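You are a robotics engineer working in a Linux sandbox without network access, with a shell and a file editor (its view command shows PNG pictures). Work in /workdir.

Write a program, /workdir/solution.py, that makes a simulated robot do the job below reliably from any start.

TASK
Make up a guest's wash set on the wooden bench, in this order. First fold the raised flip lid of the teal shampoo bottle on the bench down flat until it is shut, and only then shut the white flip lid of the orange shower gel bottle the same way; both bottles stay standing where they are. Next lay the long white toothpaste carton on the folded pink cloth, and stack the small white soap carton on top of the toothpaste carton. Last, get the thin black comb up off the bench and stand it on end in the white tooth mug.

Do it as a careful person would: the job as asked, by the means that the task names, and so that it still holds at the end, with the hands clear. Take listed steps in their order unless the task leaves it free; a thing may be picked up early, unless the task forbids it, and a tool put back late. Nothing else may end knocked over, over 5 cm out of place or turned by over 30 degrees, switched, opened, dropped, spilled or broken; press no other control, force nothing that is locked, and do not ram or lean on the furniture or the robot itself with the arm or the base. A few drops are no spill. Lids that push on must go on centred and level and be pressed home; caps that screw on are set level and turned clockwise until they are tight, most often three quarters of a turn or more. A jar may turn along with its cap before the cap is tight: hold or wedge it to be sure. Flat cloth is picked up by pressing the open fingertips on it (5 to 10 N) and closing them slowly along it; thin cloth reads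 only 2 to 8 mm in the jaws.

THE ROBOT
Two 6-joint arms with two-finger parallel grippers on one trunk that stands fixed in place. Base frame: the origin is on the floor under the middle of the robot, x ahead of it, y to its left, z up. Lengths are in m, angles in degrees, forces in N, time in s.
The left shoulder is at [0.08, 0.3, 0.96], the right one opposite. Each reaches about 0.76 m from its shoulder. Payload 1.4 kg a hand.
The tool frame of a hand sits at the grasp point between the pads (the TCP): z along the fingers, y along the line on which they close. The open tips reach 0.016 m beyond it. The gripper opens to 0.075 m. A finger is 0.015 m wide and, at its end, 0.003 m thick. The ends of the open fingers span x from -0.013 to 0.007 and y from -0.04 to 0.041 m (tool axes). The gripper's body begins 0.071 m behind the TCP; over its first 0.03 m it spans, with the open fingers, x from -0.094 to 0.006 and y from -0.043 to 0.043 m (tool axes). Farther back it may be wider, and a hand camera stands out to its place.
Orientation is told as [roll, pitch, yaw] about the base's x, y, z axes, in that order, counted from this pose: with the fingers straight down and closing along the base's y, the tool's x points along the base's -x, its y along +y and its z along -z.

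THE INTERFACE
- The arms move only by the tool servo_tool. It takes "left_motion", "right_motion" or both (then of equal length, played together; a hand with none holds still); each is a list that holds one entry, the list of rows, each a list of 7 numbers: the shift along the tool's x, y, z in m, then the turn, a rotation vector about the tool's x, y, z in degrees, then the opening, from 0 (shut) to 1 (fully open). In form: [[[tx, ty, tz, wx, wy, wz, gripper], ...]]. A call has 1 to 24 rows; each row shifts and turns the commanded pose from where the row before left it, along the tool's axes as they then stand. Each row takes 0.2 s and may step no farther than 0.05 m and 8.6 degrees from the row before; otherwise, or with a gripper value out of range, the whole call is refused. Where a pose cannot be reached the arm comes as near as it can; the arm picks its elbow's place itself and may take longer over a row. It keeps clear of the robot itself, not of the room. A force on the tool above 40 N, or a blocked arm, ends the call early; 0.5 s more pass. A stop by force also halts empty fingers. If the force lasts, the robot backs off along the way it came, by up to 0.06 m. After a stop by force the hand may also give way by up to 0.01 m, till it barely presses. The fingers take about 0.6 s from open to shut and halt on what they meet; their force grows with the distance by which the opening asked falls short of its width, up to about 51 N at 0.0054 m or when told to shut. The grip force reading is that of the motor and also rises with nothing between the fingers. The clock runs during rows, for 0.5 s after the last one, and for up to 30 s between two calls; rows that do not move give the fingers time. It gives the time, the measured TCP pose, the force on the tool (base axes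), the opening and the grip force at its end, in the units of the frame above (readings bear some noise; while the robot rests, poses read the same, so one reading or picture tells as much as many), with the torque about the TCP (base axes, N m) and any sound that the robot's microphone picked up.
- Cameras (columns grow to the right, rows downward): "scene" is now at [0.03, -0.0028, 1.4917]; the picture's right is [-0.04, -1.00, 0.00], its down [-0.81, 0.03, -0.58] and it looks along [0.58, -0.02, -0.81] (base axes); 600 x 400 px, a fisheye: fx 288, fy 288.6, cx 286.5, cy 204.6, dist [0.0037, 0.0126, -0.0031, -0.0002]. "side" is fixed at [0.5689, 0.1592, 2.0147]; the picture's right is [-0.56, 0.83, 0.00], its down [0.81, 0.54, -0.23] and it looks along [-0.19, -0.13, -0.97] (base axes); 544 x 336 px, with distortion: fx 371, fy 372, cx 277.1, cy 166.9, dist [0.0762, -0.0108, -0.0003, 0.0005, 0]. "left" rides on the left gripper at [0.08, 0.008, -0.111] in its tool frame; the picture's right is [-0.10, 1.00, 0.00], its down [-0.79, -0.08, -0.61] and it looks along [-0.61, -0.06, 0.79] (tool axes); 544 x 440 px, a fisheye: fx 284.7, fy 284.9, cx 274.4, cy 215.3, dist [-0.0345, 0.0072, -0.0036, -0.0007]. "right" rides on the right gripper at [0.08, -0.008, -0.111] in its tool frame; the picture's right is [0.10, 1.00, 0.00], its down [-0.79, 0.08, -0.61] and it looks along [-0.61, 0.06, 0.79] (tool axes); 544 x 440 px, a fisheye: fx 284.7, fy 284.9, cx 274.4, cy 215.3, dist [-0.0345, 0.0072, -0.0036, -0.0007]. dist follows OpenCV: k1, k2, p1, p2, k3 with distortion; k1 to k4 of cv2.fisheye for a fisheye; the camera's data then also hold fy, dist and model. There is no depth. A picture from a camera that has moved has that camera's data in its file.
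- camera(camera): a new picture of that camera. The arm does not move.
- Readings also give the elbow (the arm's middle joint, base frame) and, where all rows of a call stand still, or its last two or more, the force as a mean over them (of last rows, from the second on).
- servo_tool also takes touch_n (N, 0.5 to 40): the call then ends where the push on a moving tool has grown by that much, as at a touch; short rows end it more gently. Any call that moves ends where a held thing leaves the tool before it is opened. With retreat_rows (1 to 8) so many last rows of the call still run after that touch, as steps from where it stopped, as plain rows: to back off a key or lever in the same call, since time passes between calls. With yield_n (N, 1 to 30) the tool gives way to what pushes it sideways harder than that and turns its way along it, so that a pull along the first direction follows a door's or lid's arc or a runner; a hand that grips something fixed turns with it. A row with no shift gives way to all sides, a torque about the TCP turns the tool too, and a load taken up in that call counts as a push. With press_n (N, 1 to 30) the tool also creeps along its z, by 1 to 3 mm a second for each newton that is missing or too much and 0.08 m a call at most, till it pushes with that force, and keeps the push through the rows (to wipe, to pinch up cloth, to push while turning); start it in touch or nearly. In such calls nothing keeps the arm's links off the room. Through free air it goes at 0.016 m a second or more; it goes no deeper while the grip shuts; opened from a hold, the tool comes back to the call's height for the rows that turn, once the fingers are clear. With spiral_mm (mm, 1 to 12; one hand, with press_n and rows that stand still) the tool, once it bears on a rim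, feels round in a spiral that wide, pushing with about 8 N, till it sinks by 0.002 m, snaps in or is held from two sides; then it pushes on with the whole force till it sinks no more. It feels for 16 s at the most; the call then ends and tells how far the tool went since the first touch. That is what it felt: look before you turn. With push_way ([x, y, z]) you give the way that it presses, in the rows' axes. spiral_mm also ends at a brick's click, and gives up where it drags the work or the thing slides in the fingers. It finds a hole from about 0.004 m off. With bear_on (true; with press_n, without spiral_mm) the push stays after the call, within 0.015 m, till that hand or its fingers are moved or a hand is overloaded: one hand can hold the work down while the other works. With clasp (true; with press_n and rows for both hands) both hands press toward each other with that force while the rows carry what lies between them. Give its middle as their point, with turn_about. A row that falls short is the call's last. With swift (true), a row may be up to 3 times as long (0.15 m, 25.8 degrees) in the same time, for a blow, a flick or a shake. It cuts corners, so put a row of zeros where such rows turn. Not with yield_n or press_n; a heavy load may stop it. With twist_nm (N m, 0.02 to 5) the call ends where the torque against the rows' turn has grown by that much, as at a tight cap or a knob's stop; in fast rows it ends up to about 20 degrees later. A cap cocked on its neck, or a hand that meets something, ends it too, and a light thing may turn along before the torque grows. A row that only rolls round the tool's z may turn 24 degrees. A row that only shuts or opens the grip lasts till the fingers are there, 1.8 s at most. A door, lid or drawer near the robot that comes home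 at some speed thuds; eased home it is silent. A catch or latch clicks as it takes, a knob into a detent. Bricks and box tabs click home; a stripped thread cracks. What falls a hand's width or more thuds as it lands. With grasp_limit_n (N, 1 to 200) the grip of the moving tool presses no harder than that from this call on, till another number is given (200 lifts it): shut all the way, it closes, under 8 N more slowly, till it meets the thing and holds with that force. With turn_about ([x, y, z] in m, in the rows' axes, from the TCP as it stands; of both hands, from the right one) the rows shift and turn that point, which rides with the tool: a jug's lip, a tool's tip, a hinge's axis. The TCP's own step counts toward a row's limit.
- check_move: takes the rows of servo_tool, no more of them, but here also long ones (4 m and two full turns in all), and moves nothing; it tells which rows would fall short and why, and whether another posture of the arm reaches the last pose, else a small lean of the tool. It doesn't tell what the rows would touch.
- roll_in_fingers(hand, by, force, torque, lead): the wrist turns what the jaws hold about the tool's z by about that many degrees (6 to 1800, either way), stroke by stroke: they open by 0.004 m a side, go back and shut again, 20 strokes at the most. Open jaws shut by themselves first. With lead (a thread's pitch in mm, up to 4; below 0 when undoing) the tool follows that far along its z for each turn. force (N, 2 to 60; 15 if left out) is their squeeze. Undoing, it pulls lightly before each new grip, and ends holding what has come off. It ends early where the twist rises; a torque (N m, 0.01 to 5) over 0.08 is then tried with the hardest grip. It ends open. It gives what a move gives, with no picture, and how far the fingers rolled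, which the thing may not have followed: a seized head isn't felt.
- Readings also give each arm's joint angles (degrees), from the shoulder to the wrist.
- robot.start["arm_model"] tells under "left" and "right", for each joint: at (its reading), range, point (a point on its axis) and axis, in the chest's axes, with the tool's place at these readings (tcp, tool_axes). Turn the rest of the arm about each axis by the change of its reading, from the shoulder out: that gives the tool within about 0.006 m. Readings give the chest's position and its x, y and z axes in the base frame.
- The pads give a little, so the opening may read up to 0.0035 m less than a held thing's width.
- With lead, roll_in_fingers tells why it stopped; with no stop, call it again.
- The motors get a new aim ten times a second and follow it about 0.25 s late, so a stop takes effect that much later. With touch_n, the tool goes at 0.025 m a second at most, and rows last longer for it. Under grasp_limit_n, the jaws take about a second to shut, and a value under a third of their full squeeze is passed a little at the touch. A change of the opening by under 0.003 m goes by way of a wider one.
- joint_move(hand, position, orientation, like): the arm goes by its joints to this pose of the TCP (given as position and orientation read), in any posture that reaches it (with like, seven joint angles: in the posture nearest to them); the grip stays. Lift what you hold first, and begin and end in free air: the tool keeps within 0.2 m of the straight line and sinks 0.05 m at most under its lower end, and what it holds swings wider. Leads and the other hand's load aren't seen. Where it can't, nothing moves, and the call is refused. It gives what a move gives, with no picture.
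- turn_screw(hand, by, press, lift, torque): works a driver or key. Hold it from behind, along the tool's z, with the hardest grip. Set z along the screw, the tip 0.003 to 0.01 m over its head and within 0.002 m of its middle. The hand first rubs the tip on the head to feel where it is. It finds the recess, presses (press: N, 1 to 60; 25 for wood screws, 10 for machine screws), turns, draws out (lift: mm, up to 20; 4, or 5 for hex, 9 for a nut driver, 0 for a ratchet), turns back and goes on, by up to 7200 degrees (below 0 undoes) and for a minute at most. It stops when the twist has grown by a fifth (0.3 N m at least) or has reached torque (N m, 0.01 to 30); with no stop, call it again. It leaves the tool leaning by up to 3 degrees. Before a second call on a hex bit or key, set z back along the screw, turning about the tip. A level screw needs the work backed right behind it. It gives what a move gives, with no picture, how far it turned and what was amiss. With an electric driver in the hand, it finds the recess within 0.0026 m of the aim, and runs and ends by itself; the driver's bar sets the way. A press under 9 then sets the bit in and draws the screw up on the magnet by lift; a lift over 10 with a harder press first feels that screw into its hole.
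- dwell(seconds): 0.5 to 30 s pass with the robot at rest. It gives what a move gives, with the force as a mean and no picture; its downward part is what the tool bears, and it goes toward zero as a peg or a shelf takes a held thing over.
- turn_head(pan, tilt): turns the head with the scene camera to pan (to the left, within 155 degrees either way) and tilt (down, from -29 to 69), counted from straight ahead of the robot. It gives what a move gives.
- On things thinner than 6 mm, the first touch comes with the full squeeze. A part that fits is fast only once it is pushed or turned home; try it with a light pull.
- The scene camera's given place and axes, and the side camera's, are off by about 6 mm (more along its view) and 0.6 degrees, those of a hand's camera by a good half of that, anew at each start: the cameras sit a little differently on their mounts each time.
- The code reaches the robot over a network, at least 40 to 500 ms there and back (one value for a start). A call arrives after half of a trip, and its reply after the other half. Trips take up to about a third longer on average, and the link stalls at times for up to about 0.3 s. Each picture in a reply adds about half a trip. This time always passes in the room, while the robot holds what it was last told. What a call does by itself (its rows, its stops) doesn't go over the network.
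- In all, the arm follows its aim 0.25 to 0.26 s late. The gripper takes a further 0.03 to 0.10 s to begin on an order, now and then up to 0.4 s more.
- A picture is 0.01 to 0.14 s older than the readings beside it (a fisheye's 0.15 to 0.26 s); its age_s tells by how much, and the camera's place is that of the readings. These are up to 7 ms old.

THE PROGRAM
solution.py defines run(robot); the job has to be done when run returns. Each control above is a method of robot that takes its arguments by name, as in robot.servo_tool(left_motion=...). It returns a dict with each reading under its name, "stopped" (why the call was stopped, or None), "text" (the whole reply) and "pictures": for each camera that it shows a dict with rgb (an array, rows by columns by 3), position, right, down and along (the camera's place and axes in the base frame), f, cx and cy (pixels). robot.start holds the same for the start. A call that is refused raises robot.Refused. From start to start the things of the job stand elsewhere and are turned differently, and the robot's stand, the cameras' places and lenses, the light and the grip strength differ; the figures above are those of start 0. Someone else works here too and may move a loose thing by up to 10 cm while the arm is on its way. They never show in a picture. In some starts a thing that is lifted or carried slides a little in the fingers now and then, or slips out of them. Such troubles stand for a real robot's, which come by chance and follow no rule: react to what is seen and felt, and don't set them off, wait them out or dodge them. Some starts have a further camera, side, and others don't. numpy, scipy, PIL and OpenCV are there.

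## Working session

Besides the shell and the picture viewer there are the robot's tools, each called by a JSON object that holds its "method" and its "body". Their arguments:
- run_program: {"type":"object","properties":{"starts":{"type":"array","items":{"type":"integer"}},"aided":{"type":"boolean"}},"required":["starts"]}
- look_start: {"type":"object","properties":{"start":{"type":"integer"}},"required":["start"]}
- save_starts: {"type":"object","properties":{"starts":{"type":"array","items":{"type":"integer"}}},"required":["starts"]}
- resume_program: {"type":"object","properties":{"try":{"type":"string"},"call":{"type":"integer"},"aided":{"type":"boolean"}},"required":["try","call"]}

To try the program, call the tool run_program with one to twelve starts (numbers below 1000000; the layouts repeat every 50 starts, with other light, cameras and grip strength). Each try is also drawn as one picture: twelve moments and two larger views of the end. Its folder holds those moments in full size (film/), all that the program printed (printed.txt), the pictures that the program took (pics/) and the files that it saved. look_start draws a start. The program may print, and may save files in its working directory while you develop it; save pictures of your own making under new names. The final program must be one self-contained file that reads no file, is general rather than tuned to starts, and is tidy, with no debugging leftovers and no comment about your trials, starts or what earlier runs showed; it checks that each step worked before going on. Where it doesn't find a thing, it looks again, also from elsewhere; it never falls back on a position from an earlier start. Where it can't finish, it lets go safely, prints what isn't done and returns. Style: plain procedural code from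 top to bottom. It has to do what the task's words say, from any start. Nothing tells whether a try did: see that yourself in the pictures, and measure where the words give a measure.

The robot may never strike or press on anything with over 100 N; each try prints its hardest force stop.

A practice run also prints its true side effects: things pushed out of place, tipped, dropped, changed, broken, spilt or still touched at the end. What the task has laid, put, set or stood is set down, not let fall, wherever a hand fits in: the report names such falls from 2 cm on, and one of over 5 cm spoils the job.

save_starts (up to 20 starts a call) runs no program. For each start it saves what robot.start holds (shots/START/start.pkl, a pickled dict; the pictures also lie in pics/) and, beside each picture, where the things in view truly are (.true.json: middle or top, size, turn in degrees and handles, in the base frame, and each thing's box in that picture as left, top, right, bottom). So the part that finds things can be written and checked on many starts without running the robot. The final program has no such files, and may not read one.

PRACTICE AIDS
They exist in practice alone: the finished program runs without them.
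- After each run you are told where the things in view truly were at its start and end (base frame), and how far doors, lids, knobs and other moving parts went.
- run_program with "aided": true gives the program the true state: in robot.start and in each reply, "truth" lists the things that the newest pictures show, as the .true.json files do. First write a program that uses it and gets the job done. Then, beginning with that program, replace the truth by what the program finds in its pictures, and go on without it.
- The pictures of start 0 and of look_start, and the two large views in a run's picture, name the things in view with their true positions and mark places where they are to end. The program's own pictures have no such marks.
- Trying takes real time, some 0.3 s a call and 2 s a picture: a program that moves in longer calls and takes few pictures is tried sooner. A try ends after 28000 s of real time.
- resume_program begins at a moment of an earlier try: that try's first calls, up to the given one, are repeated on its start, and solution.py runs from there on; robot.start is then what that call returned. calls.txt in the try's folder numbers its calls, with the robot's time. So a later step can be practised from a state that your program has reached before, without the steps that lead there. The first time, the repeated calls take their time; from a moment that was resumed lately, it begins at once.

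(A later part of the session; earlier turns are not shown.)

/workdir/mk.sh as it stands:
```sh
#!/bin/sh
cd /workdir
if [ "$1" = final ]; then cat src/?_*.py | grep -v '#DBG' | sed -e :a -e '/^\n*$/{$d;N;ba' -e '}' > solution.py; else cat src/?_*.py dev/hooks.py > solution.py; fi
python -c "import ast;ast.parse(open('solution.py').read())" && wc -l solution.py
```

{"method": "run_program", "body": {"starts": [40,41,42,43,44,45,46,47,48,49]}}

```text
start 40: the program ran to its end; ended at 334 s after 166 calls; force stops 0; side effects: none; picture: runs/032_start40/film.png
truly, at the start (base frame, m): shampoo bottle flip lid middle [0.478, -0.1, 1.064], turned to 110.0 degrees (shut 0.0, open 150.0); shower gel bottle flip lid middle [0.48, 0.02, 1.044], turned to 110.0 degrees (shut 0.0, open 150.0); toothpaste box middle [0.652, 0.393, 0.869], turned 15.0 degrees; folded cleaning cloth middle [0.55, 0.22, 0.86], turned 90.0 degrees; soap box middle [0.415, 0.2, 0.867], turned 90.0 degrees; comb middle [0.434, -0.04, 0.852], turned 100.0 degrees; tooth mug middle [0.562, -0.217, 0.9], turned -127.0 degrees; shampoo bottle middle [0.51, -0.1, 0.947], turned 90.0 degrees; shower gel bottle middle [0.51, 0.02, 0.938], turned 90.0 degrees; sponge middle [0.72, -0.34, 0.866]; soap pump head middle [0.71, -0.11, 0.864], slid to -0.0 (shut 0.0, open 0.012); cleaning cupboard drawer middle [0.681, 0.49, 0.729], slid to 0.0 (shut 0.0, open 0.575); top drawer chest drawer middle [0.681, -0.51, 0.728], slid to 0.0 (shut 0.0, open 0.575); soap bottle middle [0.72, 0.08, 0.906], turned -90.0 degrees; basin plug middle [0.71, -0.54, 0.863], turned 90.0 degrees; soap pump middle [0.742, -0.041, 0.866], turned -30.0 degrees
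truly, at the end (base frame, m): shampoo bottle flip lid middle [0.51, -0.1, 1.05], turned to -0.0 degrees (shut 0.0, open 150.0); shower gel bottle flip lid middle [0.51, 0.02, 1.03], turned to -0.0 degrees (shut 0.0, open 150.0); toothpaste box middle [0.548, 0.223, 0.889], turned -40.0 degrees; folded cleaning cloth middle [0.55, 0.22, 0.86], turned 90.0 degrees; soap box middle [0.551, 0.224, 0.925], turned 141.0 degrees; comb middle [0.581, -0.213, 0.941], turned 11.0 degrees; tooth mug middle [0.563, -0.217, 0.9], turned -127.0 degrees
truly, parts that move: shampoo bottle flip lid turns from 0 (shut) to 150 (open) degrees: 110 at the start, -0 to 110 on the way, -0 at the end; shower gel bottle flip lid turns from 0 (shut) to 150 (open) degrees: 110 at the start, -0 to 110 on the way, -0 at the end; soap pump head slides from 0 (shut) to 12 (open) mm: -0 at the start, -0 to -0 on the way, -0 at the end; cleaning cupboard drawer slides from 0 (shut) to 575 (open) mm: 0 at the start, 0 to 0 on the way, 0 at the end; top drawer chest drawer slides from 0 (shut) to 575 (open) mm: 0 at the start, 0 to 0 on the way, 0 at the end; pump sleeve turns from 0 (shut) to 360 (open) degrees: -0 at the start, -0 to -0 on the way, -0 at the end; left soap cupboard door turns from 0 (shut) to 108 (open) degrees: 0 at the start, 0 to 0 on the way, 0 at the end; right soap cupboard door turns from 0 (shut) to 108 (open) degrees: 0 at the start, 0 to 0 on the way, 0 at the end
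The wash set is made up.

start 41: the program ran to its end; ended at 346 s after 149 calls; force stops 0; side effects: none; picture: runs/032_start41/film.png
truly, at the start (base frame, m): shampoo bottle flip lid middle [0.478, -0.1, 1.064], turned to 110.0 degrees (shut 0.0, open 150.0); shower gel bottle flip lid middle [0.48, 0.02, 1.044], turned to 110.0 degrees (shut 0.0, open 150.0); toothpaste box middle [0.488, 0.495, 0.869], turned -142.0 degrees; folded cleaning cloth middle [0.598, 0.229, 0.86], turned 105.0 degrees; soap box middle [0.415, 0.2, 0.867], turned 90.0 degrees; comb middle [0.431, -0.051, 0.852], turned -104.0 degrees; tooth mug middle [0.626, -0.123, 0.9], turned 149.0 degrees; shampoo bottle middle [0.51, -0.1, 0.947], turned 90.0 degrees; shower gel bottle middle [0.51, 0.02, 0.938], turned 90.0 degrees; sponge middle [0.72, -0.34, 0.866]; soap pump head middle [0.71, -0.11, 0.864], slid to -0.0 (shut 0.0, open 0.012); cleaning cupboard drawer middle [0.681, 0.49, 0.729], slid to 0.0 (shut 0.0, open 0.575); top drawer chest drawer middle [0.681, -0.51, 0.728], slid to 0.0 (shut 0.0, open 0.575); soap bottle middle [0.72, 0.08, 0.906], turned -90.0 degrees; basin plug middle [0.71, -0.54, 0.863], turned 90.0 degrees; soap pump middle [0.742, -0.041, 0.866], turned -30.0 degrees
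truly, at the end (base frame, m): shampoo bottle flip lid middle [0.51, -0.1, 1.05], turned to -0.0 degrees (shut 0.0, open 150.0); shower gel bottle flip lid middle [0.51, 0.02, 1.03], turned to -0.0 degrees (shut 0.0, open 150.0); toothpaste box middle [0.6, 0.229, 0.889], turned 165.0 degrees; folded cleaning cloth middle [0.598, 0.229, 0.86], turned 105.0 degrees; soap box middle [0.599, 0.231, 0.925], turned 166.0 degrees; comb middle [0.614, -0.136, 0.941], turned -133.0 degrees; tooth mug middle [0.626, -0.123, 0.9], turned 149.0 degrees
truly, parts that move: shampoo bottle flip lid turns from 0 (shut) to 150 (open) degrees: 110 at the start, -0 to 110 on the way, -0 at the end; shower gel bottle flip lid turns from 0 (shut) to 150 (open) degrees: 110 at the start, -0 to 110 on the way, -0 at the end; soap pump head slides from 0 (shut) to 12 (open) mm: -0 at the start, -0 to -0 on the way, -0 at the end; cleaning cupboard drawer slides from 0 (shut) to 575 (open) mm: 0 at the start, 0 to 0 on the way, 0 at the end; top drawer chest drawer slides from 0 (shut) to 575 (open) mm: 0 at the start, 0 to 0 on the way, 0 at the end; pump sleeve turns from 0 (shut) to 360 (open) degrees: -0 at the start, -0 to -0 on the way, -0 at the end; left soap cupboard door turns from 0 (shut) to 108 (open) degrees: 0 at the start, 0 to 0 on the way, 0 at the end; right soap cupboard door turns from 0 (shut) to 108 (open) degrees: 0 at the start, 0 to 0 on the way, 0 at the end
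The wash set is made up.

start 42: the program ran to its end; ended at 265 s after 139 calls; force stops 0; side effects: none; picture: runs/032_start42/film.png
truly, at the start (base frame, m): shampoo bottle flip lid middle [0.478, -0.15, 1.064], turned to 110.0 degrees (shut 0.0, open 150.0); shower gel bottle flip lid middle [0.48, -0.03, 1.044], turned to 110.0 degrees (shut 0.0, open 150.0); toothpaste box middle [0.604, 0.373, 0.869], turned 169.0 degrees; folded cleaning cloth middle [0.575, 0.17, 0.86], turned 4.0 degrees; soap box middle [0.415, 0.15, 0.867], turned 90.0 degrees; comb middle [0.425, -0.106, 0.852], turned -81.0 degrees; tooth mug middle [0.568, -0.346, 0.9], turned -103.0 degrees; shampoo bottle middle [0.51, -0.15, 0.947], turned 90.0 degrees; shower gel bottle middle [0.51, -0.03, 0.938], turned 90.0 degrees; sponge middle [0.72, -0.39, 0.866]; soap pump head middle [0.71, -0.16, 0.864], slid to -0.0 (shut 0.0, open 0.012); cleaning cupboard drawer middle [0.681, 0.44, 0.729], slid to 0.0 (shut 0.0, open 0.575); soap pump middle [0.742, -0.091, 0.866], turned -30.0 degrees; top drawer chest drawer middle [0.681, -0.56, 0.728], slid to 0.0 (shut 0.0, open 0.575); soap refill bottle middle [0.81, 0.31, 0.951], turned -100.0 degrees; soap bottle middle [0.72, 0.03, 0.906], turned -90.0 degrees
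truly, at the end (base frame, m): shampoo bottle flip lid middle [0.51, -0.15, 1.05], turned to -0.0 degrees (shut 0.0, open 150.0); shower gel bottle flip lid middle [0.51, -0.03, 1.03], turned to -0.0 degrees (shut 0.0, open 150.0); toothpaste box middle [0.574, 0.172, 0.889], turned 156.0 degrees; folded cleaning cloth middle [0.575, 0.17, 0.86], turned 4.0 degrees; soap box middle [0.574, 0.174, 0.925], turned 157.0 degrees; comb middle [0.586, -0.341, 0.941], turned 16.0 degrees; tooth mug middle [0.568, -0.346, 0.9], turned -103.0 degrees
truly, parts that move: shampoo bottle flip lid turns from 0 (shut) to 150 (open) degrees: 110 at the start, -0 to 110 on the way, -0 at the end; shower gel bottle flip lid turns from 0 (shut) to 150 (open) degrees: 110 at the start, -0 to 110 on the way, -0 at the end; soap pump head slides from 0 (shut) to 12 (open) mm: -0 at the start, -0 to -0 on the way, -0 at the end; cleaning cupboard drawer slides from 0 (shut) to 575 (open) mm: 0 at the start, 0 to 0 on the way, 0 at the end; top drawer chest drawer slides from 0 (shut) to 575 (open) mm: 0 at the start, 0 to 0 on the way, 0 at the end; right soap cupboard door turns from 0 (shut) to 108 (open) degrees: 0 at the start, 0 to 0 on the way, 0 at the end; left soap cupboard door turns from 0 (shut) to 108 (open) degrees: 0 at the start, 0 to 0 on the way, 0 at the end
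The wash set is made up.

start 43: the program ran to its end; ended at 292 s after 142 calls; force stops 0; side effects: none; picture: runs/032_start43/film.png
truly, at the start (base frame, m): shampoo bottle flip lid middle [0.478, -0.15, 1.064], turned to 110.0 degrees (shut 0.0, open 150.0); shower gel bottle flip lid middle [0.48, -0.03, 1.044], turned to 110.0 degrees (shut 0.0, open 150.0); toothpaste box middle [0.462, 0.333, 0.869], turned 171.0 degrees; folded cleaning cloth middle [0.6, 0.176, 0.86], turned -87.0 degrees; soap box middle [0.415, 0.15, 0.867], turned 90.0 degrees; comb middle [0.415, -0.203, 0.852], turned 88.0 degrees; tooth mug middle [0.528, -0.37, 0.9], turned -134.0 degrees; shampoo bottle middle [0.51, -0.15, 0.947], turned 90.0 degrees; shower gel bottle middle [0.51, -0.03, 0.938], turned 90.0 degrees; sponge middle [0.72, -0.39, 0.866]; soap pump head middle [0.71, -0.16, 0.864], slid to -0.0 (shut 0.0, open 0.012); soap pump middle [0.742, -0.091, 0.866], turned -30.0 degrees; top drawer chest drawer middle [0.681, -0.56, 0.728], slid to 0.0 (shut 0.0, open 0.575); basin plug middle [0.71, -0.59, 0.863], turned 90.0 degrees; cleaning cupboard drawer middle [0.681, 0.44, 0.729], slid to 0.0 (shut 0.0, open 0.575); right soap cupboard door middle [0.437, -0.184, 0.461], turned to 0.0 degrees (shut 0.0, open 108.0)
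truly, at the end (base frame, m): shampoo bottle flip lid middle [0.51, -0.15, 1.05], turned to -0.0 degrees (shut 0.0, open 150.0); shower gel bottle flip lid middle [0.51, -0.03, 1.03], turned to -0.0 degrees (shut 0.0, open 150.0); toothpaste box middle [0.603, 0.174, 0.889], turned 165.0 degrees; folded cleaning cloth middle [0.6, 0.176, 0.86], turned -87.0 degrees; soap box middle [0.604, 0.174, 0.925], turned 165.0 degrees; comb middle [0.534, -0.37, 0.947], turned 28.0 degrees; tooth mug middle [0.528, -0.37, 0.9], turned -134.0 degrees
truly, parts that move: shampoo bottle flip lid turns from 0 (shut) to 150 (open) degrees: 110 at the start, -0 to 110 on the way, -0 at the end; shower gel bottle flip lid turns from 0 (shut) to 150 (open) degrees: 110 at the start, -0 to 110 on the way, -0 at the end; soap pump head slides from 0 (shut) to 12 (open) mm: -0 at the start, -0 to -0 on the way, -0 at the end; top drawer chest drawer slides from 0 (shut) to 575 (open) mm: 0 at the start, 0 to 0 on the way, 0 at the end; cleaning cupboard drawer slides from 0 (shut) to 575 (open) mm: 0 at the start, 0 to 0 on the way, 0 at the end; right soap cupboard door turns from 0 (shut) to 108 (open) degrees: 0 at the start, 0 to 0 on the way, 0 at the end; left soap cupboard door turns from 0 (shut) to 108 (open) degrees: 0 at the start, 0 to 0 on the way, 0 at the end; pump sleeve turns from 0 (shut) to 360 (open) degrees: 0 at the start, 0 to 0 on the way, 0 at the end
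The wash set is made up.

start 44: the program ran to its end; ended at 291 s after 148 calls; force stops 0; side effects: none; picture: runs/032_start44/film.png
truly, at the start (base frame, m): shampoo bottle flip lid middle [0.478, -0.15, 1.064], turned to 110.0 degrees (shut 0.0, open 150.0); shower gel bottle flip lid middle [0.48, -0.03, 1.044], turned to 110.0 degrees (shut 0.0, open 150.0); toothpaste box middle [0.597, 0.387, 0.869], turned 3.0 degrees; folded cleaning cloth middle [0.603, 0.223, 0.86], turned 140.0 degrees; soap box middle [0.415, 0.15, 0.867], turned 90.0 degrees; comb middle [0.42, -0.07, 0.852], turned 90.0 degrees; tooth mug middle [0.618, -0.188, 0.9], turned 107.0 degrees; shampoo bottle middle [0.51, -0.15, 0.947], turned 90.0 degrees; shower gel bottle middle [0.51, -0.03, 0.938], turned 90.0 degrees; sponge middle [0.72, -0.39, 0.866]; soap pump head middle [0.71, -0.16, 0.864], slid to -0.0 (shut 0.0, open 0.012); cleaning cupboard drawer middle [0.681, 0.44, 0.729], slid to 0.0 (shut 0.0, open 0.575); soap pump middle [0.742, -0.091, 0.866], turned -30.0 degrees; top drawer chest drawer middle [0.681, -0.56, 0.728], slid to 0.0 (shut 0.0, open 0.575); soap refill bottle middle [0.81, 0.31, 0.951], turned -100.0 degrees; basin plug middle [0.71, -0.59, 0.863], turned 90.0 degrees
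truly, at the end (base frame, m): shampoo bottle flip lid middle [0.51, -0.15, 1.05], turned to -0.0 degrees (shut 0.0, open 150.0); shower gel bottle flip lid middle [0.51, -0.03, 1.03], turned to -0.0 degrees (shut 0.0, open 150.0); toothpaste box middle [0.601, 0.224, 0.889], turned 0.0 degrees; folded cleaning cloth middle [0.603, 0.223, 0.86], turned 140.0 degrees; soap box middle [0.605, 0.225, 0.925], turned 179.0 degrees; comb middle [0.635, -0.175, 0.946], turned -142.0 degrees; tooth mug middle [0.618, -0.188, 0.9], turned 107.0 degrees
truly, parts that move: shampoo bottle flip lid turns from 0 (shut) to 150 (open) degrees: 110 at the start, -0 to 110 on the way, -0 at the end; shower gel bottle flip lid turns from 0 (shut) to 150 (open) degrees: 110 at the start, -0 to 110 on the way, -0 at the end; soap pump head slides from 0 (shut) to 12 (open) mm: -0 at the start, -0 to -0 on the way, -0 at the end; cleaning cupboard drawer slides from 0 (shut) to 575 (open) mm: 0 at the start, 0 to 0 on the way, 0 at the end; top drawer chest drawer slides from 0 (shut) to 575 (open) mm: 0 at the start, 0 to 0 on the way, 0 at the end; right soap cupboard door turns from 0 (shut) to 108 (open) degrees: 0 at the start, 0 to 0 on the way, 0 at the end; pump sleeve turns from 0 (shut) to 360 (open) degrees: -0 at the start, -0 to -0 on the way, -0 at the end; left soap cupboard door turns from 0 (shut) to 108 (open) degrees: 0 at the start, 0 to 0 on the way, 0 at the end
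The wash set is made up.

start 45: the program ran to its end; ended at 305 s after 165 calls; force stops 0; side effects: none; picture: runs/032_start45/film.png
truly, at the start (base frame, m): shampoo bottle flip lid middle [0.478, -0.1, 1.064], turned to 110.0 degrees (shut 0.0, open 150.0); shower gel bottle flip lid middle [0.48, 0.02, 1.044], turned to 110.0 degrees (shut 0.0, open 150.0); toothpaste box middle [0.641, 0.432, 0.869], turned -10.0 degrees; folded cleaning cloth middle [0.613, 0.233, 0.86], turned 64.0 degrees; soap box middle [0.415, 0.2, 0.867], turned 90.0 degrees; comb middle [0.439, -0.01, 0.852], turned 81.0 degrees; tooth mug middle [0.575, -0.266, 0.9], turned -160.0 degrees; shampoo bottle middle [0.51, -0.1, 0.947], turned 90.0 degrees; shower gel bottle middle [0.51, 0.02, 0.938], turned 90.0 degrees; sponge middle [0.72, -0.34, 0.866]; soap pump head middle [0.71, -0.11, 0.864], slid to -0.0 (shut 0.0, open 0.012); cleaning cupboard drawer middle [0.681, 0.49, 0.729], slid to 0.0 (shut 0.0, open 0.575); top drawer chest drawer middle [0.681, -0.51, 0.728], slid to 0.0 (shut 0.0, open 0.575); soap bottle middle [0.72, 0.08, 0.906], turned -90.0 degrees; basin plug middle [0.71, -0.54, 0.863], turned 90.0 degrees; soap pump middle [0.742, -0.041, 0.866], turned -30.0 degrees
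truly, at the end (base frame, m): shampoo bottle flip lid middle [0.51, -0.1, 1.05], turned to -0.0 degrees (shut 0.0, open 150.0); shower gel bottle flip lid middle [0.51, 0.02, 1.03], turned to -0.0 degrees (shut 0.0, open 150.0); toothpaste box middle [0.61, 0.23, 0.889], turned 3.0 degrees; folded cleaning cloth middle [0.613, 0.233, 0.86], turned 64.0 degrees; soap box middle [0.611, 0.233, 0.925], turned -176.0 degrees; comb middle [0.557, -0.263, 0.941], turned -8.0 degrees; tooth mug middle [0.575, -0.266, 0.9], turned -160.0 degrees
truly, parts that move: shampoo bottle flip lid turns from 0 (shut) to 150 (open) degrees: 110 at the start, -0 to 110 on the way, -0 at the end; shower gel bottle flip lid turns from 0 (shut) to 150 (open) degrees: 110 at the start, -0 to 110 on the way, -0 at the end; soap pump head slides from 0 (shut) to 12 (open) mm: -0 at the start, -0 to -0 on the way, -0 at the end; cleaning cupboard drawer slides from 0 (shut) to 575 (open) mm: 0 at the start, 0 to 0 on the way, 0 at the end; top drawer chest drawer slides from 0 (shut) to 575 (open) mm: 0 at the start, 0 to 0 on the way, 0 at the end; pump sleeve turns from 0 (shut) to 360 (open) degrees: -0 at the start, -0 to -0 on the way, -0 at the end; left soap cupboard door turns from 0 (shut) to 108 (open) degrees: 0 at the start, 0 to 0 on the way, 0 at the end; right soap cupboard door turns from 0 (shut) to 108 (open) degrees: 0 at the start, 0 to 0 on the way, 0 at the end
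The wash set is made up.

start 46: the program ran to its end; ended at 286 s after 138 calls; force stops 0; side effects: none; picture: runs/032_start46/film.png
truly, at the start (base frame, m): shampoo bottle flip lid middle [0.478, -0.25, 1.064], turned to 110.0 degrees (shut 0.0, open 150.0); shower gel bottle flip lid middle [0.48, -0.13, 1.044], turned to 110.0 degrees (shut 0.0, open 150.0); toothpaste box middle [0.482, 0.306, 0.869], turned 151.0 degrees; folded cleaning cloth middle [0.602, 0.087, 0.86], turned 83.0 degrees; soap box middle [0.423, 0.019, 0.867], turned -152.0 degrees; comb middle [0.432, -0.16, 0.852], turned 80.0 degrees; tooth mug middle [0.514, -0.393, 0.9], turned -108.0 degrees; shampoo bottle middle [0.51, -0.25, 0.947], turned 90.0 degrees; shower gel bottle middle [0.51, -0.13, 0.938], turned 90.0 degrees; soap pump head middle [0.71, -0.26, 0.864], slid to -0.0 (shut 0.0, open 0.012); cleaning cupboard drawer middle [0.681, 0.34, 0.729], slid to 0.0 (shut 0.0, open 0.575); soap pump middle [0.742, -0.191, 0.866], turned -30.0 degrees; right soap cupboard door middle [0.437, -0.284, 0.461], turned to 0.0 degrees (shut 0.0, open 108.0)
truly, at the end (base frame, m): shampoo bottle flip lid middle [0.51, -0.25, 1.05], turned to -0.0 degrees (shut 0.0, open 150.0); shower gel bottle flip lid middle [0.51, -0.13, 1.03], turned to -0.0 degrees (shut 0.0, open 150.0); toothpaste box middle [0.605, 0.086, 0.889], turned 153.0 degrees; folded cleaning cloth middle [0.602, 0.087, 0.86], turned 83.0 degrees; soap box middle [0.609, 0.084, 0.925], turned 153.0 degrees; comb middle [0.496, -0.392, 0.941], turned -3.0 degrees; tooth mug middle [0.514, -0.393, 0.9], turned -108.0 degrees
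truly, parts that move: shampoo bottle flip lid turns from 0 (shut) to 150 (open) degrees: 110 at the start, -0 to 110 on the way, -0 at the end; shower gel bottle flip lid turns from 0 (shut) to 150 (open) degrees: 110 at the start, -0 to 110 on the way, -0 at the end; soap pump head slides from 0 (shut) to 12 (open) mm: -0 at the start, -0 to -0 on the way, -0 at the end; cleaning cupboard drawer slides from 0 (shut) to 575 (open) mm: 0 at the start, 0 to 0 on the way, 0 at the end; right soap cupboard door turns from 0 (shut) to 108 (open) degrees: 0 at the start, 0 to 0 on the way, 0 at the end; left soap cupboard door turns from 0 (shut) to 108 (open) degrees: 0 at the start, 0 to 0 on the way, 0 at the end; pump sleeve turns from 0 (shut) to 360 (open) degrees: 0 at the start, 0 to 0 on the way, 0 at the end
The wash set is made up.

start 47: the program ran to its end; ended at 569 s after 376 calls; force stops 0; side effects: none; picture: runs/032_start47/film.png
truly, at the start (base frame, m): shampoo bottle flip lid middle [0.578, -0.15, 1.064], turned to 110.0 degrees (shut 0.0, open 150.0); shower gel bottle flip lid middle [0.58, -0.03, 1.044], turned to 110.0 degrees (shut 0.0, open 150.0); toothpaste box middle [0.747, 0.325, 0.869], turned 11.0 degrees; folded cleaning cloth middle [0.67, 0.123, 0.86], turned 86.0 degrees; soap box middle [0.515, 0.15, 0.867], turned 90.0 degrees; comb middle [0.509, -0.195, 0.852], turned 89.0 degrees; tooth mug middle [0.632, -0.368, 0.9], turned -7.0 degrees; shampoo bottle middle [0.61, -0.15, 0.947], turned 90.0 degrees; shower gel bottle middle [0.61, -0.03, 0.938], turned 90.0 degrees; sponge middle [0.82, -0.39, 0.866]; soap pump head middle [0.81, -0.16, 0.864], slid to -0.0 (shut 0.0, open 0.012); cleaning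 cupboard drawer middle [0.781, 0.44, 0.729], slid to 0.0 (shut 0.0, open 0.575)
truly, at the end (base frame, m): shampoo bottle flip lid middle [0.61, -0.15, 1.05], turned to -0.0 degrees (shut 0.0, open 150.0); shower gel bottle flip lid middle [0.61, -0.03, 1.03], turned to -0.0 degrees (shut 0.0, open 150.0); toothpaste box middle [0.673, 0.124, 0.889], turned -45.0 degrees; folded cleaning cloth middle [0.67, 0.123, 0.86], turned 86.0 degrees; soap box middle [0.685, 0.121, 0.925], turned 145.0 degrees; comb middle [0.509, -0.195, 0.852], turned 89.0 degrees; tooth mug middle [0.632, -0.368, 0.9], turned -7.0 degrees; hand towel middle [-0.198, 0.782, 1.02], its own corners [[-0.342, 0.766, 0.868], [-0.057, 0.769, 0.871], [-0.061, 0.801, 0.898], [-0.338, 0.792, 0.9]], 7% lying open
truly, parts that move: shampoo bottle flip lid turns from 0 (shut) to 150 (open) degrees: 110 at the start, -0 to 110 on the way, -0 at the end; shower gel bottle flip lid turns from 0 (shut) to 150 (open) degrees: 110 at the start, -0 to 110 on the way, -0 at the end; soap pump head slides from 0 (shut) to 12 (open) mm: -0 at the start, -0 to -0 on the way, -0 at the end; cleaning cupboard drawer slides from 0 (shut) to 575 (open) mm: 0 at the start, 0 to 0 on the way, 0 at the end; left soap cupboard door turns from 0 (shut) to 108 (open) degrees: 0 at the start, 0 to 0 on the way, 0 at the end
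Trouble: the fingers came down on something
Not done: stack the soap carton on the toothpaste carton; stand the comb in the mug; see that the cartons are still stacked

start 48: the program ran to its end; ended at 276 s after 139 calls; force stops 0; side effects: none; picture: runs/032_start48/film.png
truly, at the start (base frame, m): shampoo bottle flip lid middle [0.478, -0.2, 1.064], turned to 110.0 degrees (shut 0.0, open 150.0); shower gel bottle flip lid middle [0.48, -0.08, 1.044], turned to 110.0 degrees (shut 0.0, open 150.0); toothpaste box middle [0.599, 0.317, 0.869], turned -25.0 degrees; folded cleaning cloth middle [0.55, 0.12, 0.86], turned 90.0 degrees; soap box middle [0.415, 0.1, 0.867], turned 90.0 degrees; comb middle [0.42, -0.197, 0.852], turned 76.0 degrees; tooth mug middle [0.575, -0.361, 0.9], turned 87.0 degrees; shampoo bottle middle [0.51, -0.2, 0.947], turned 90.0 degrees; shower gel bottle middle [0.51, -0.08, 0.938], turned 90.0 degrees; soap pump head middle [0.71, -0.21, 0.864], slid to -0.0 (shut 0.0, open 0.012); cleaning cupboard drawer middle [0.681, 0.39, 0.729], slid to 0.0 (shut 0.0, open 0.575); sponge middle [0.72, -0.44, 0.866]; soap pump middle [0.742, -0.141, 0.866], turned -30.0 degrees; soap refill bottle middle [0.81, 0.26, 0.951], turned -100.0 degrees; soap bottle middle [0.72, -0.02, 0.906], turned -90.0 degrees; right soap cupboard door middle [0.437, -0.234, 0.461], turned to 0.0 degrees (shut 0.0, open 108.0)
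truly, at the end (base frame, m): shampoo bottle flip lid middle [0.51, -0.2, 1.05], turned to -0.0 degrees (shut 0.0, open 150.0); shower gel bottle flip lid middle [0.51, -0.08, 1.03], turned to -0.0 degrees (shut 0.0, open 150.0); toothpaste box middle [0.551, 0.12, 0.889], turned -41.0 degrees; folded cleaning cloth middle [0.55, 0.12, 0.86], turned 90.0 degrees; soap box middle [0.553, 0.121, 0.925], turned 140.0 degrees; comb middle [0.556, -0.36, 0.941], turned -3.0 degrees; tooth mug middle [0.575, -0.361, 0.9], turned 87.0 degrees
truly, parts that move: shampoo bottle flip lid turns from 0 (shut) to 150 (open) degrees: 110 at the start, -0 to 110 on the way, -0 at the end; shower gel bottle flip lid turns from 0 (shut) to 150 (open) degrees: 110 at the start, -0 to 110 on the way, -0 at the end; soap pump head slides from 0 (shut) to 12 (open) mm: -0 at the start, -0 to -0 on the way, -0 at the end; cleaning cupboard drawer slides from 0 (shut) to 575 (open) mm: 0 at the start, 0 to 0 on the way, 0 at the end; right soap cupboard door turns from 0 (shut) to 108 (open) degrees: 0 at the start, 0 to 0 on the way, 0 at the end; top drawer chest drawer slides from 0 (shut) to 575 (open) mm: 0 at the start, 0 to 0 on the way, 0 at the end; left soap cupboard door turns from 0 (shut) to 108 (open) degrees: 0 at the start, 0 to 0 on the way, 0 at the end
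The wash set is made up.

start 49: the program ran to its end; ended at 302 s after 139 calls; force stops 0; side effects: none; picture: runs/032_start49/film.png
truly, at the start (base frame, m): shampoo bottle flip lid middle [0.428, -0.2, 1.064], turned to 110.0 degrees (shut 0.0, open 150.0); shower gel bottle flip lid middle [0.43, -0.08, 1.044], turned to 110.0 degrees (shut 0.0, open 150.0); toothpaste box middle [0.453, 0.361, 0.869], turned -71.0 degrees; folded cleaning cloth middle [0.521, 0.13, 0.86], turned -175.0 degrees; soap box middle [0.365, 0.1, 0.867], turned 90.0 degrees; comb middle [0.35, -0.208, 0.852], turned 96.0 degrees; tooth mug middle [0.484, -0.388, 0.9], turned 50.0 degrees; shampoo bottle middle [0.46, -0.2, 0.947], turned 90.0 degrees; shower gel bottle middle [0.46, -0.08, 0.938], turned 90.0 degrees; cleaning cupboard drawer middle [0.631, 0.39, 0.729], slid to 0.0 (shut 0.0, open 0.575); soap refill bottle middle [0.76, 0.26, 0.951], turned -100.0 degrees; soap pump head middle [0.66, -0.21, 0.864], slid to -0.0 (shut 0.0, open 0.012); sponge middle [0.67, -0.44, 0.866]; soap pump middle [0.692, -0.141, 0.866], turned -30.0 degrees; face cloth middle [0.733, 0.507, 0.853], its own corners [[0.866, 0.38, 0.854], [0.861, 0.63, 0.853], [0.609, 0.628, 0.854], [0.614, 0.379, 0.853]], 100% lying open; bottle cap middle [0.76, 0.26, 1.048], turned -100.0 degrees
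truly, at the end (base frame, m): shampoo bottle flip lid middle [0.46, -0.2, 1.05], turned to -0.0 degrees (shut 0.0, open 150.0); shower gel bottle flip lid middle [0.46, -0.08, 1.03], turned to -0.0 degrees (shut 0.0, open 150.0); toothpaste box middle [0.521, 0.127, 0.889], turned -35.0 degrees; folded cleaning cloth middle [0.521, 0.13, 0.86], turned -175.0 degrees; soap box middle [0.523, 0.129, 0.925], turned 146.0 degrees; comb middle [0.485, -0.389, 0.947], turned 30.0 degrees; tooth mug middle [0.484, -0.388, 0.9], turned 50.0 degrees
truly, parts that move: shampoo bottle flip lid turns from 0 (shut) to 150 (open) degrees: 110 at the start, -0 to 110 on the way, -0 at the end; shower gel bottle flip lid turns from 0 (shut) to 150 (open) degrees: 110 at the start, -0 to 110 on the way, -0 at the end; cleaning cupboard drawer slides from 0 (shut) to 575 (open) mm: 0 at the start, 0 to 0 on the way, 0 at the end; soap pump head slides from 0 (shut) to 12 (open) mm: -0 at the start, -0 to -0 on the way, -0 at the end; right soap cupboard door turns from 0 (shut) to 108 (open) degrees: 0 at the start, 0 to 0 on the way, 0 at the end; left soap cupboard door turns from 0 (shut) to 108 (open) degrees: 0 at the start, 0 to 0 on the way, 0 at the end; top drawer chest drawer slides from 0 (shut) to 575 (open) mm: 0 at the start, 0 to 0 on the way, 0 at the end
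The wash set is made up.
```

View /workdir/runs/032_start47/film.png

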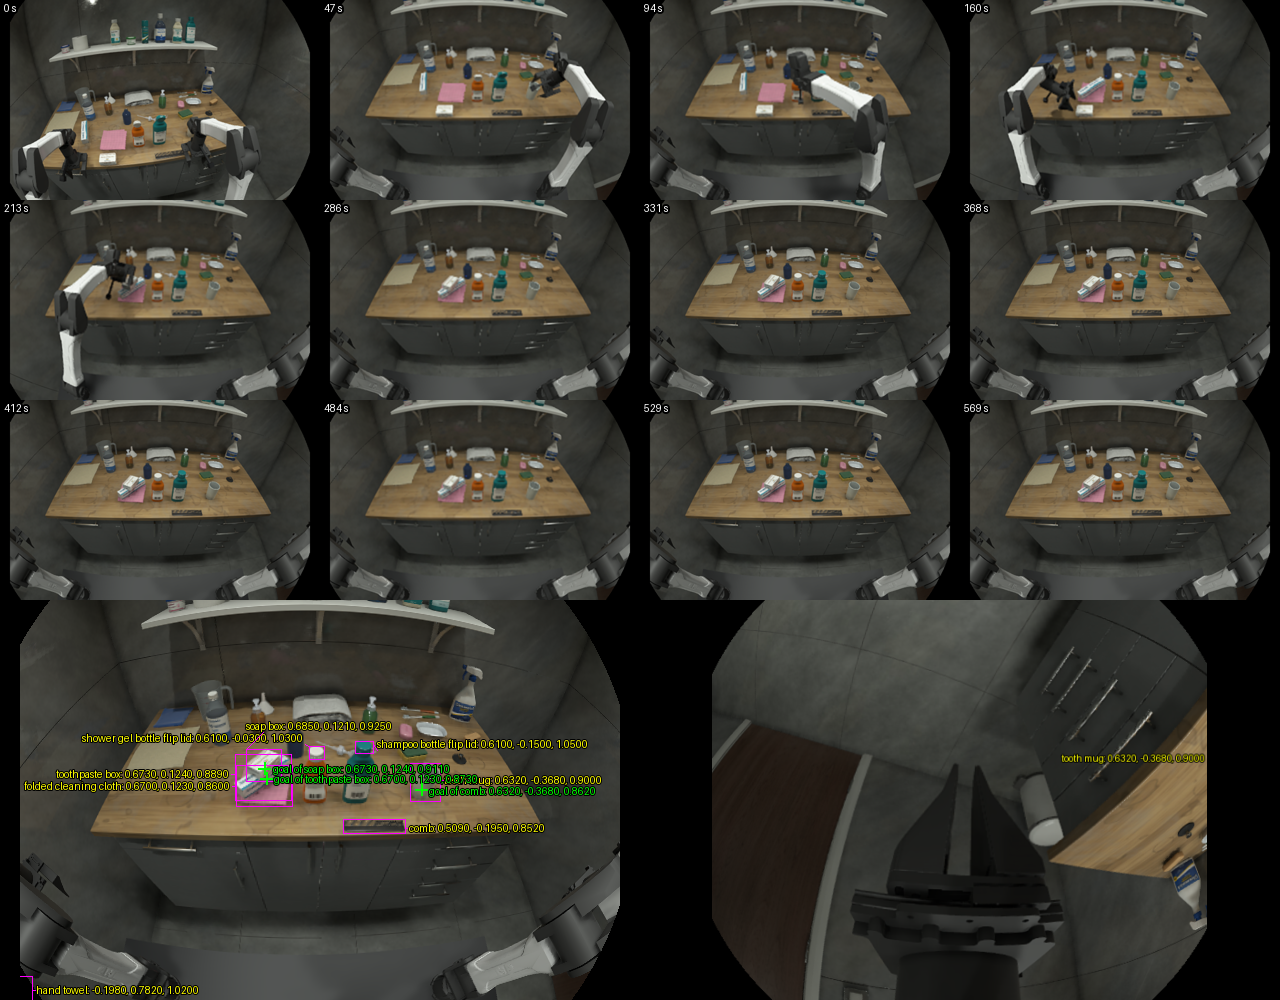

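```bash
cd /workdir && cp solution.py solution_v1.py && ls runs/032_start47 runs/032_start47/pics | head -120; cut -c1-110 runs/032_start47/calls.txt | sed -n '48,140p'; cat dev/tr.py
```

```text
runs/032_start47:
calls.txt
film
film.png
pics
printed.txt
solution.py

runs/032_start47/pics:
000_left.json
000_left.png
000_right.json
000_right.png
000_scene.json
000_scene.png
000_side.json
000_side.png
008_scene.json
008_scene.png
011_left.json
011_left.png
013_left.json
013_left.png
016_left.json
016_left.png
020_right.json
020_right.png
023_right.json
023_right.png
026_right.json
026_right.png
028_scene.json
028_scene.png
032_right.json
032_right.png
035_right.json
035_right.png
044_right.json
044_right.png
047_scene.json
047_scene.png
052_right.json
052_right.png
054_right.json
054_right.png
059_right.json
059_right.png
063_scene.json
063_scene.png
067_left.json
067_left.png
069_left.json
069_left.png
082_left.json
082_left.png
085_scene.json
085_scene.png
086_left.json
086_left.png
097_left.json
097_left.png
100_scene.json
100_scene.png
101_scene.json
101_scene.png
105_left.json
105_left.png
108_left.json
108_left.png
119_left.json
119_left.png
122_scene.json
122_scene.png
123_left.json
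123_left.png
125_scene.json
125_scene.png
126_left.json
126_left.png
135_left.json
135_left.png
137_scene.json
137_scene.png
138_scene.json
138_scene.png
141_left.json
141_left.png
143_left.json
143_left.png
156_left.json
156_left.png
158_scene.json
158_scene.png
159_left.json
159_left.png
170_left.json
170_left.png
172_scene.json
172_scene.png
173_scene.json
173_scene.png
176_left.json
176_left.png
180_left.json
180_left.png
188_left.json
188_left.png
189_scene.json
189_scene.png
190_left.json
190_left.png
200_left.json
200_left.png
203_scene.json
203_scene.png
204_scene.json
204_scene.png
207_left.json
207_left.png
211_left.json
48 103.8 s servo_tool
49 103.9 s camera
50 105.7 s servo_tool
51 110.4 s servo_tool
52 110.5 s camera
53 112.4 s servo_tool
54 112.5 s camera
55 114.0 s servo_tool
56 115.0 s servo_tool
57 116.0 s servo_tool
58 118.8 s servo_tool
59 120.8 s servo_tool
60 123.2 s servo_tool
61 124.5 s servo_tool
62 125.5 s servo_tool
63 126.5 s servo_tool
64 127.5 s servo_tool
65 127.6 s camera
66 132.2 s servo_tool
67 132.3 s camera
68 132.7 s camera
69 134.2 s servo_tool
70 135.2 s servo_tool
71 136.4 s servo_tool
72 137.5 s servo_tool
73 138.5 s servo_tool
74 140.7 s servo_tool
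75 142.2 s servo_tool
76 143.8 s servo_tool
77 145.6 s servo_tool
78 145.7 s camera
79 151.5 s servo_tool
80 151.6 s camera
81 151.9 s camera
82 153.4 s servo_tool
83 158.8 s servo_tool
84 159.9 s servo_tool
85 160.0 s camera
86 161.9 s servo_tool
87 162.0 s camera
88 163.6 s servo_tool
89 164.7 s servo_tool
90 165.7 s servo_tool
91 168.3 s servo_tool
92 170.3 s servo_tool
93 172.3 s servo_tool
94 173.5 s servo_tool
95 174.6 s servo_tool
96 175.6 s servo_tool
97 175.7 s camera
98 181.9 s servo_tool
99 182.0 s camera
100 182.7 s camera
101 184.6 s servo_tool
102 184.7 s camera
103 185.2 s camera
104 186.7 s servo_tool
105 187.7 s servo_tool
106 188.8 s servo_tool
107 189.8 s servo_tool
108 192.4 s servo_tool
109 193.6 s servo_tool
110 195.5 s servo_tool
111 195.6 s camera
112 201.3 s servo_tool
113 201.4 s camera
114 201.7 s camera
115 203.4 s servo_tool
116 208.7 s servo_tool
117 208.8 s camera
118 210.7 s servo_tool
119 210.8 s camera
120 212.2 s servo_tool
121 213.2 s servo_tool
122 214.3 s servo_tool
123 216.8 s servo_tool
124 218.8 s servo_tool
125 220.6 s servo_tool
126 221.8 s servo_tool
127 222.8 s servo_tool
128 223.8 s servo_tool
129 224.9 s servo_tool
130 225.0 s camera
131 226.9 s servo_tool
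132 227.0 s camera
133 227.8 s camera
134 229.5 s servo_tool
135 230.5 s servo_tool
136 231.5 s servo_tool
137 232.7 s servo_tool
138 233.8 s servo_tool
139 234.8 s servo_tool
140 237.2 s servo_tool
import pickle,glob,sys
N={'comb':'comb','mug':'tooth mug','soap':'soap box','past':'toothpaste box','clot':'folded cleaning cloth'}
for n in sys.argv[3:]:
    last=None; print('\n'+n,end=': ')
    for f in sorted(glob.glob('/workdir/runs/%03d_start%s/st_*.pkl'%(int(sys.argv[1]),sys.argv[2]))):
        T=pickle.load(open(f,'rb'))[-1]
        if N[n] in T:
            t=T[N[n]]; c=(t['centre'],t.get('yaw'),t.get('tilt'))
            if c!=last: print(f[-7:-4],*c,end=' | ')
            last=c
print()
```

```bash
cd /workdir && ./mk.sh
```

```text
1664 solution.py
```

{"method": "run_program", "body": {"starts": [47], "aided": true}}

```text
start 47: the program ran to its end; ended at 278 s after 153 calls; force stops 0; side effects: none; picture: runs/033_start47/film.png
truly, at the start (base frame, m): shampoo bottle flip lid middle [0.578, -0.15, 1.064], turned to 110.0 degrees (shut 0.0, open 150.0); shower gel bottle flip lid middle [0.58, -0.03, 1.044], turned to 110.0 degrees (shut 0.0, open 150.0); toothpaste box middle [0.747, 0.325, 0.869], turned 11.0 degrees; folded cleaning cloth middle [0.67, 0.123, 0.86], turned 86.0 degrees; soap box middle [0.515, 0.15, 0.867], turned 90.0 degrees; comb middle [0.509, -0.195, 0.852], turned 89.0 degrees; tooth mug middle [0.632, -0.368, 0.9], turned -7.0 degrees; shampoo bottle middle [0.61, -0.15, 0.947], turned 90.0 degrees; shower gel bottle middle [0.61, -0.03, 0.938], turned 90.0 degrees; sponge middle [0.82, -0.39, 0.866]; soap pump head middle [0.81, -0.16, 0.864], slid to -0.0 (shut 0.0, open 0.012); cleaning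 cupboard drawer middle [0.781, 0.44, 0.729], slid to 0.0 (shut 0.0, open 0.575)
truly, at the end (base frame, m): shampoo bottle flip lid middle [0.61, -0.15, 1.05], turned to -0.0 degrees (shut 0.0, open 150.0); shower gel bottle flip lid middle [0.61, -0.03, 1.03], turned to -0.0 degrees (shut 0.0, open 150.0); toothpaste box middle [0.672, 0.121, 0.889], turned -15.0 degrees; folded cleaning cloth middle [0.67, 0.123, 0.86], turned 86.0 degrees; soap box middle [0.676, 0.12, 0.925], turned 165.0 degrees; comb middle [0.635, -0.373, 0.947], turned -154.0 degrees; tooth mug middle [0.632, -0.368, 0.9], turned -7.0 degrees; hand towel middle [-0.198, 0.782, 1.02], its own corners [[-0.342, 0.766, 0.868], [-0.057, 0.769, 0.871], [-0.061, 0.801, 0.898], [-0.338, 0.792, 0.9]], 7% lying open
truly, parts that move: shampoo bottle flip lid turns from 0 (shut) to 150 (open) degrees: 110 at the start, -0 to 110 on the way, -0 at the end; shower gel bottle flip lid turns from 0 (shut) to 150 (open) degrees: 110 at the start, -0 to 110 on the way, -0 at the end; soap pump head slides from 0 (shut) to 12 (open) mm: -0 at the start, -0 to -0 on the way, -0 at the end; cleaning cupboard drawer slides from 0 (shut) to 575 (open) mm: 0 at the start, 0 to 0 on the way, 0 at the end; left soap cupboard door turns from 0 (shut) to 108 (open) degrees: 0 at the start, 0 to 0 on the way, 0 at the end; pump sleeve turns from 0 (shut) to 360 (open) degrees: 0 at the start, 0 to 0 on the way, 0 at the end; right soap cupboard door turns from 0 (shut) to 108 (open) degrees: 0 at the start, 0 to 0 on the way, 0 at the end; top drawer chest drawer slides from 0 (shut) to 575 (open) mm: 0 at the start, 0 to 0 on the way, 0 at the end
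Trouble at 51 the toothpaste carton isn't where it was
The wash set is made up.
```

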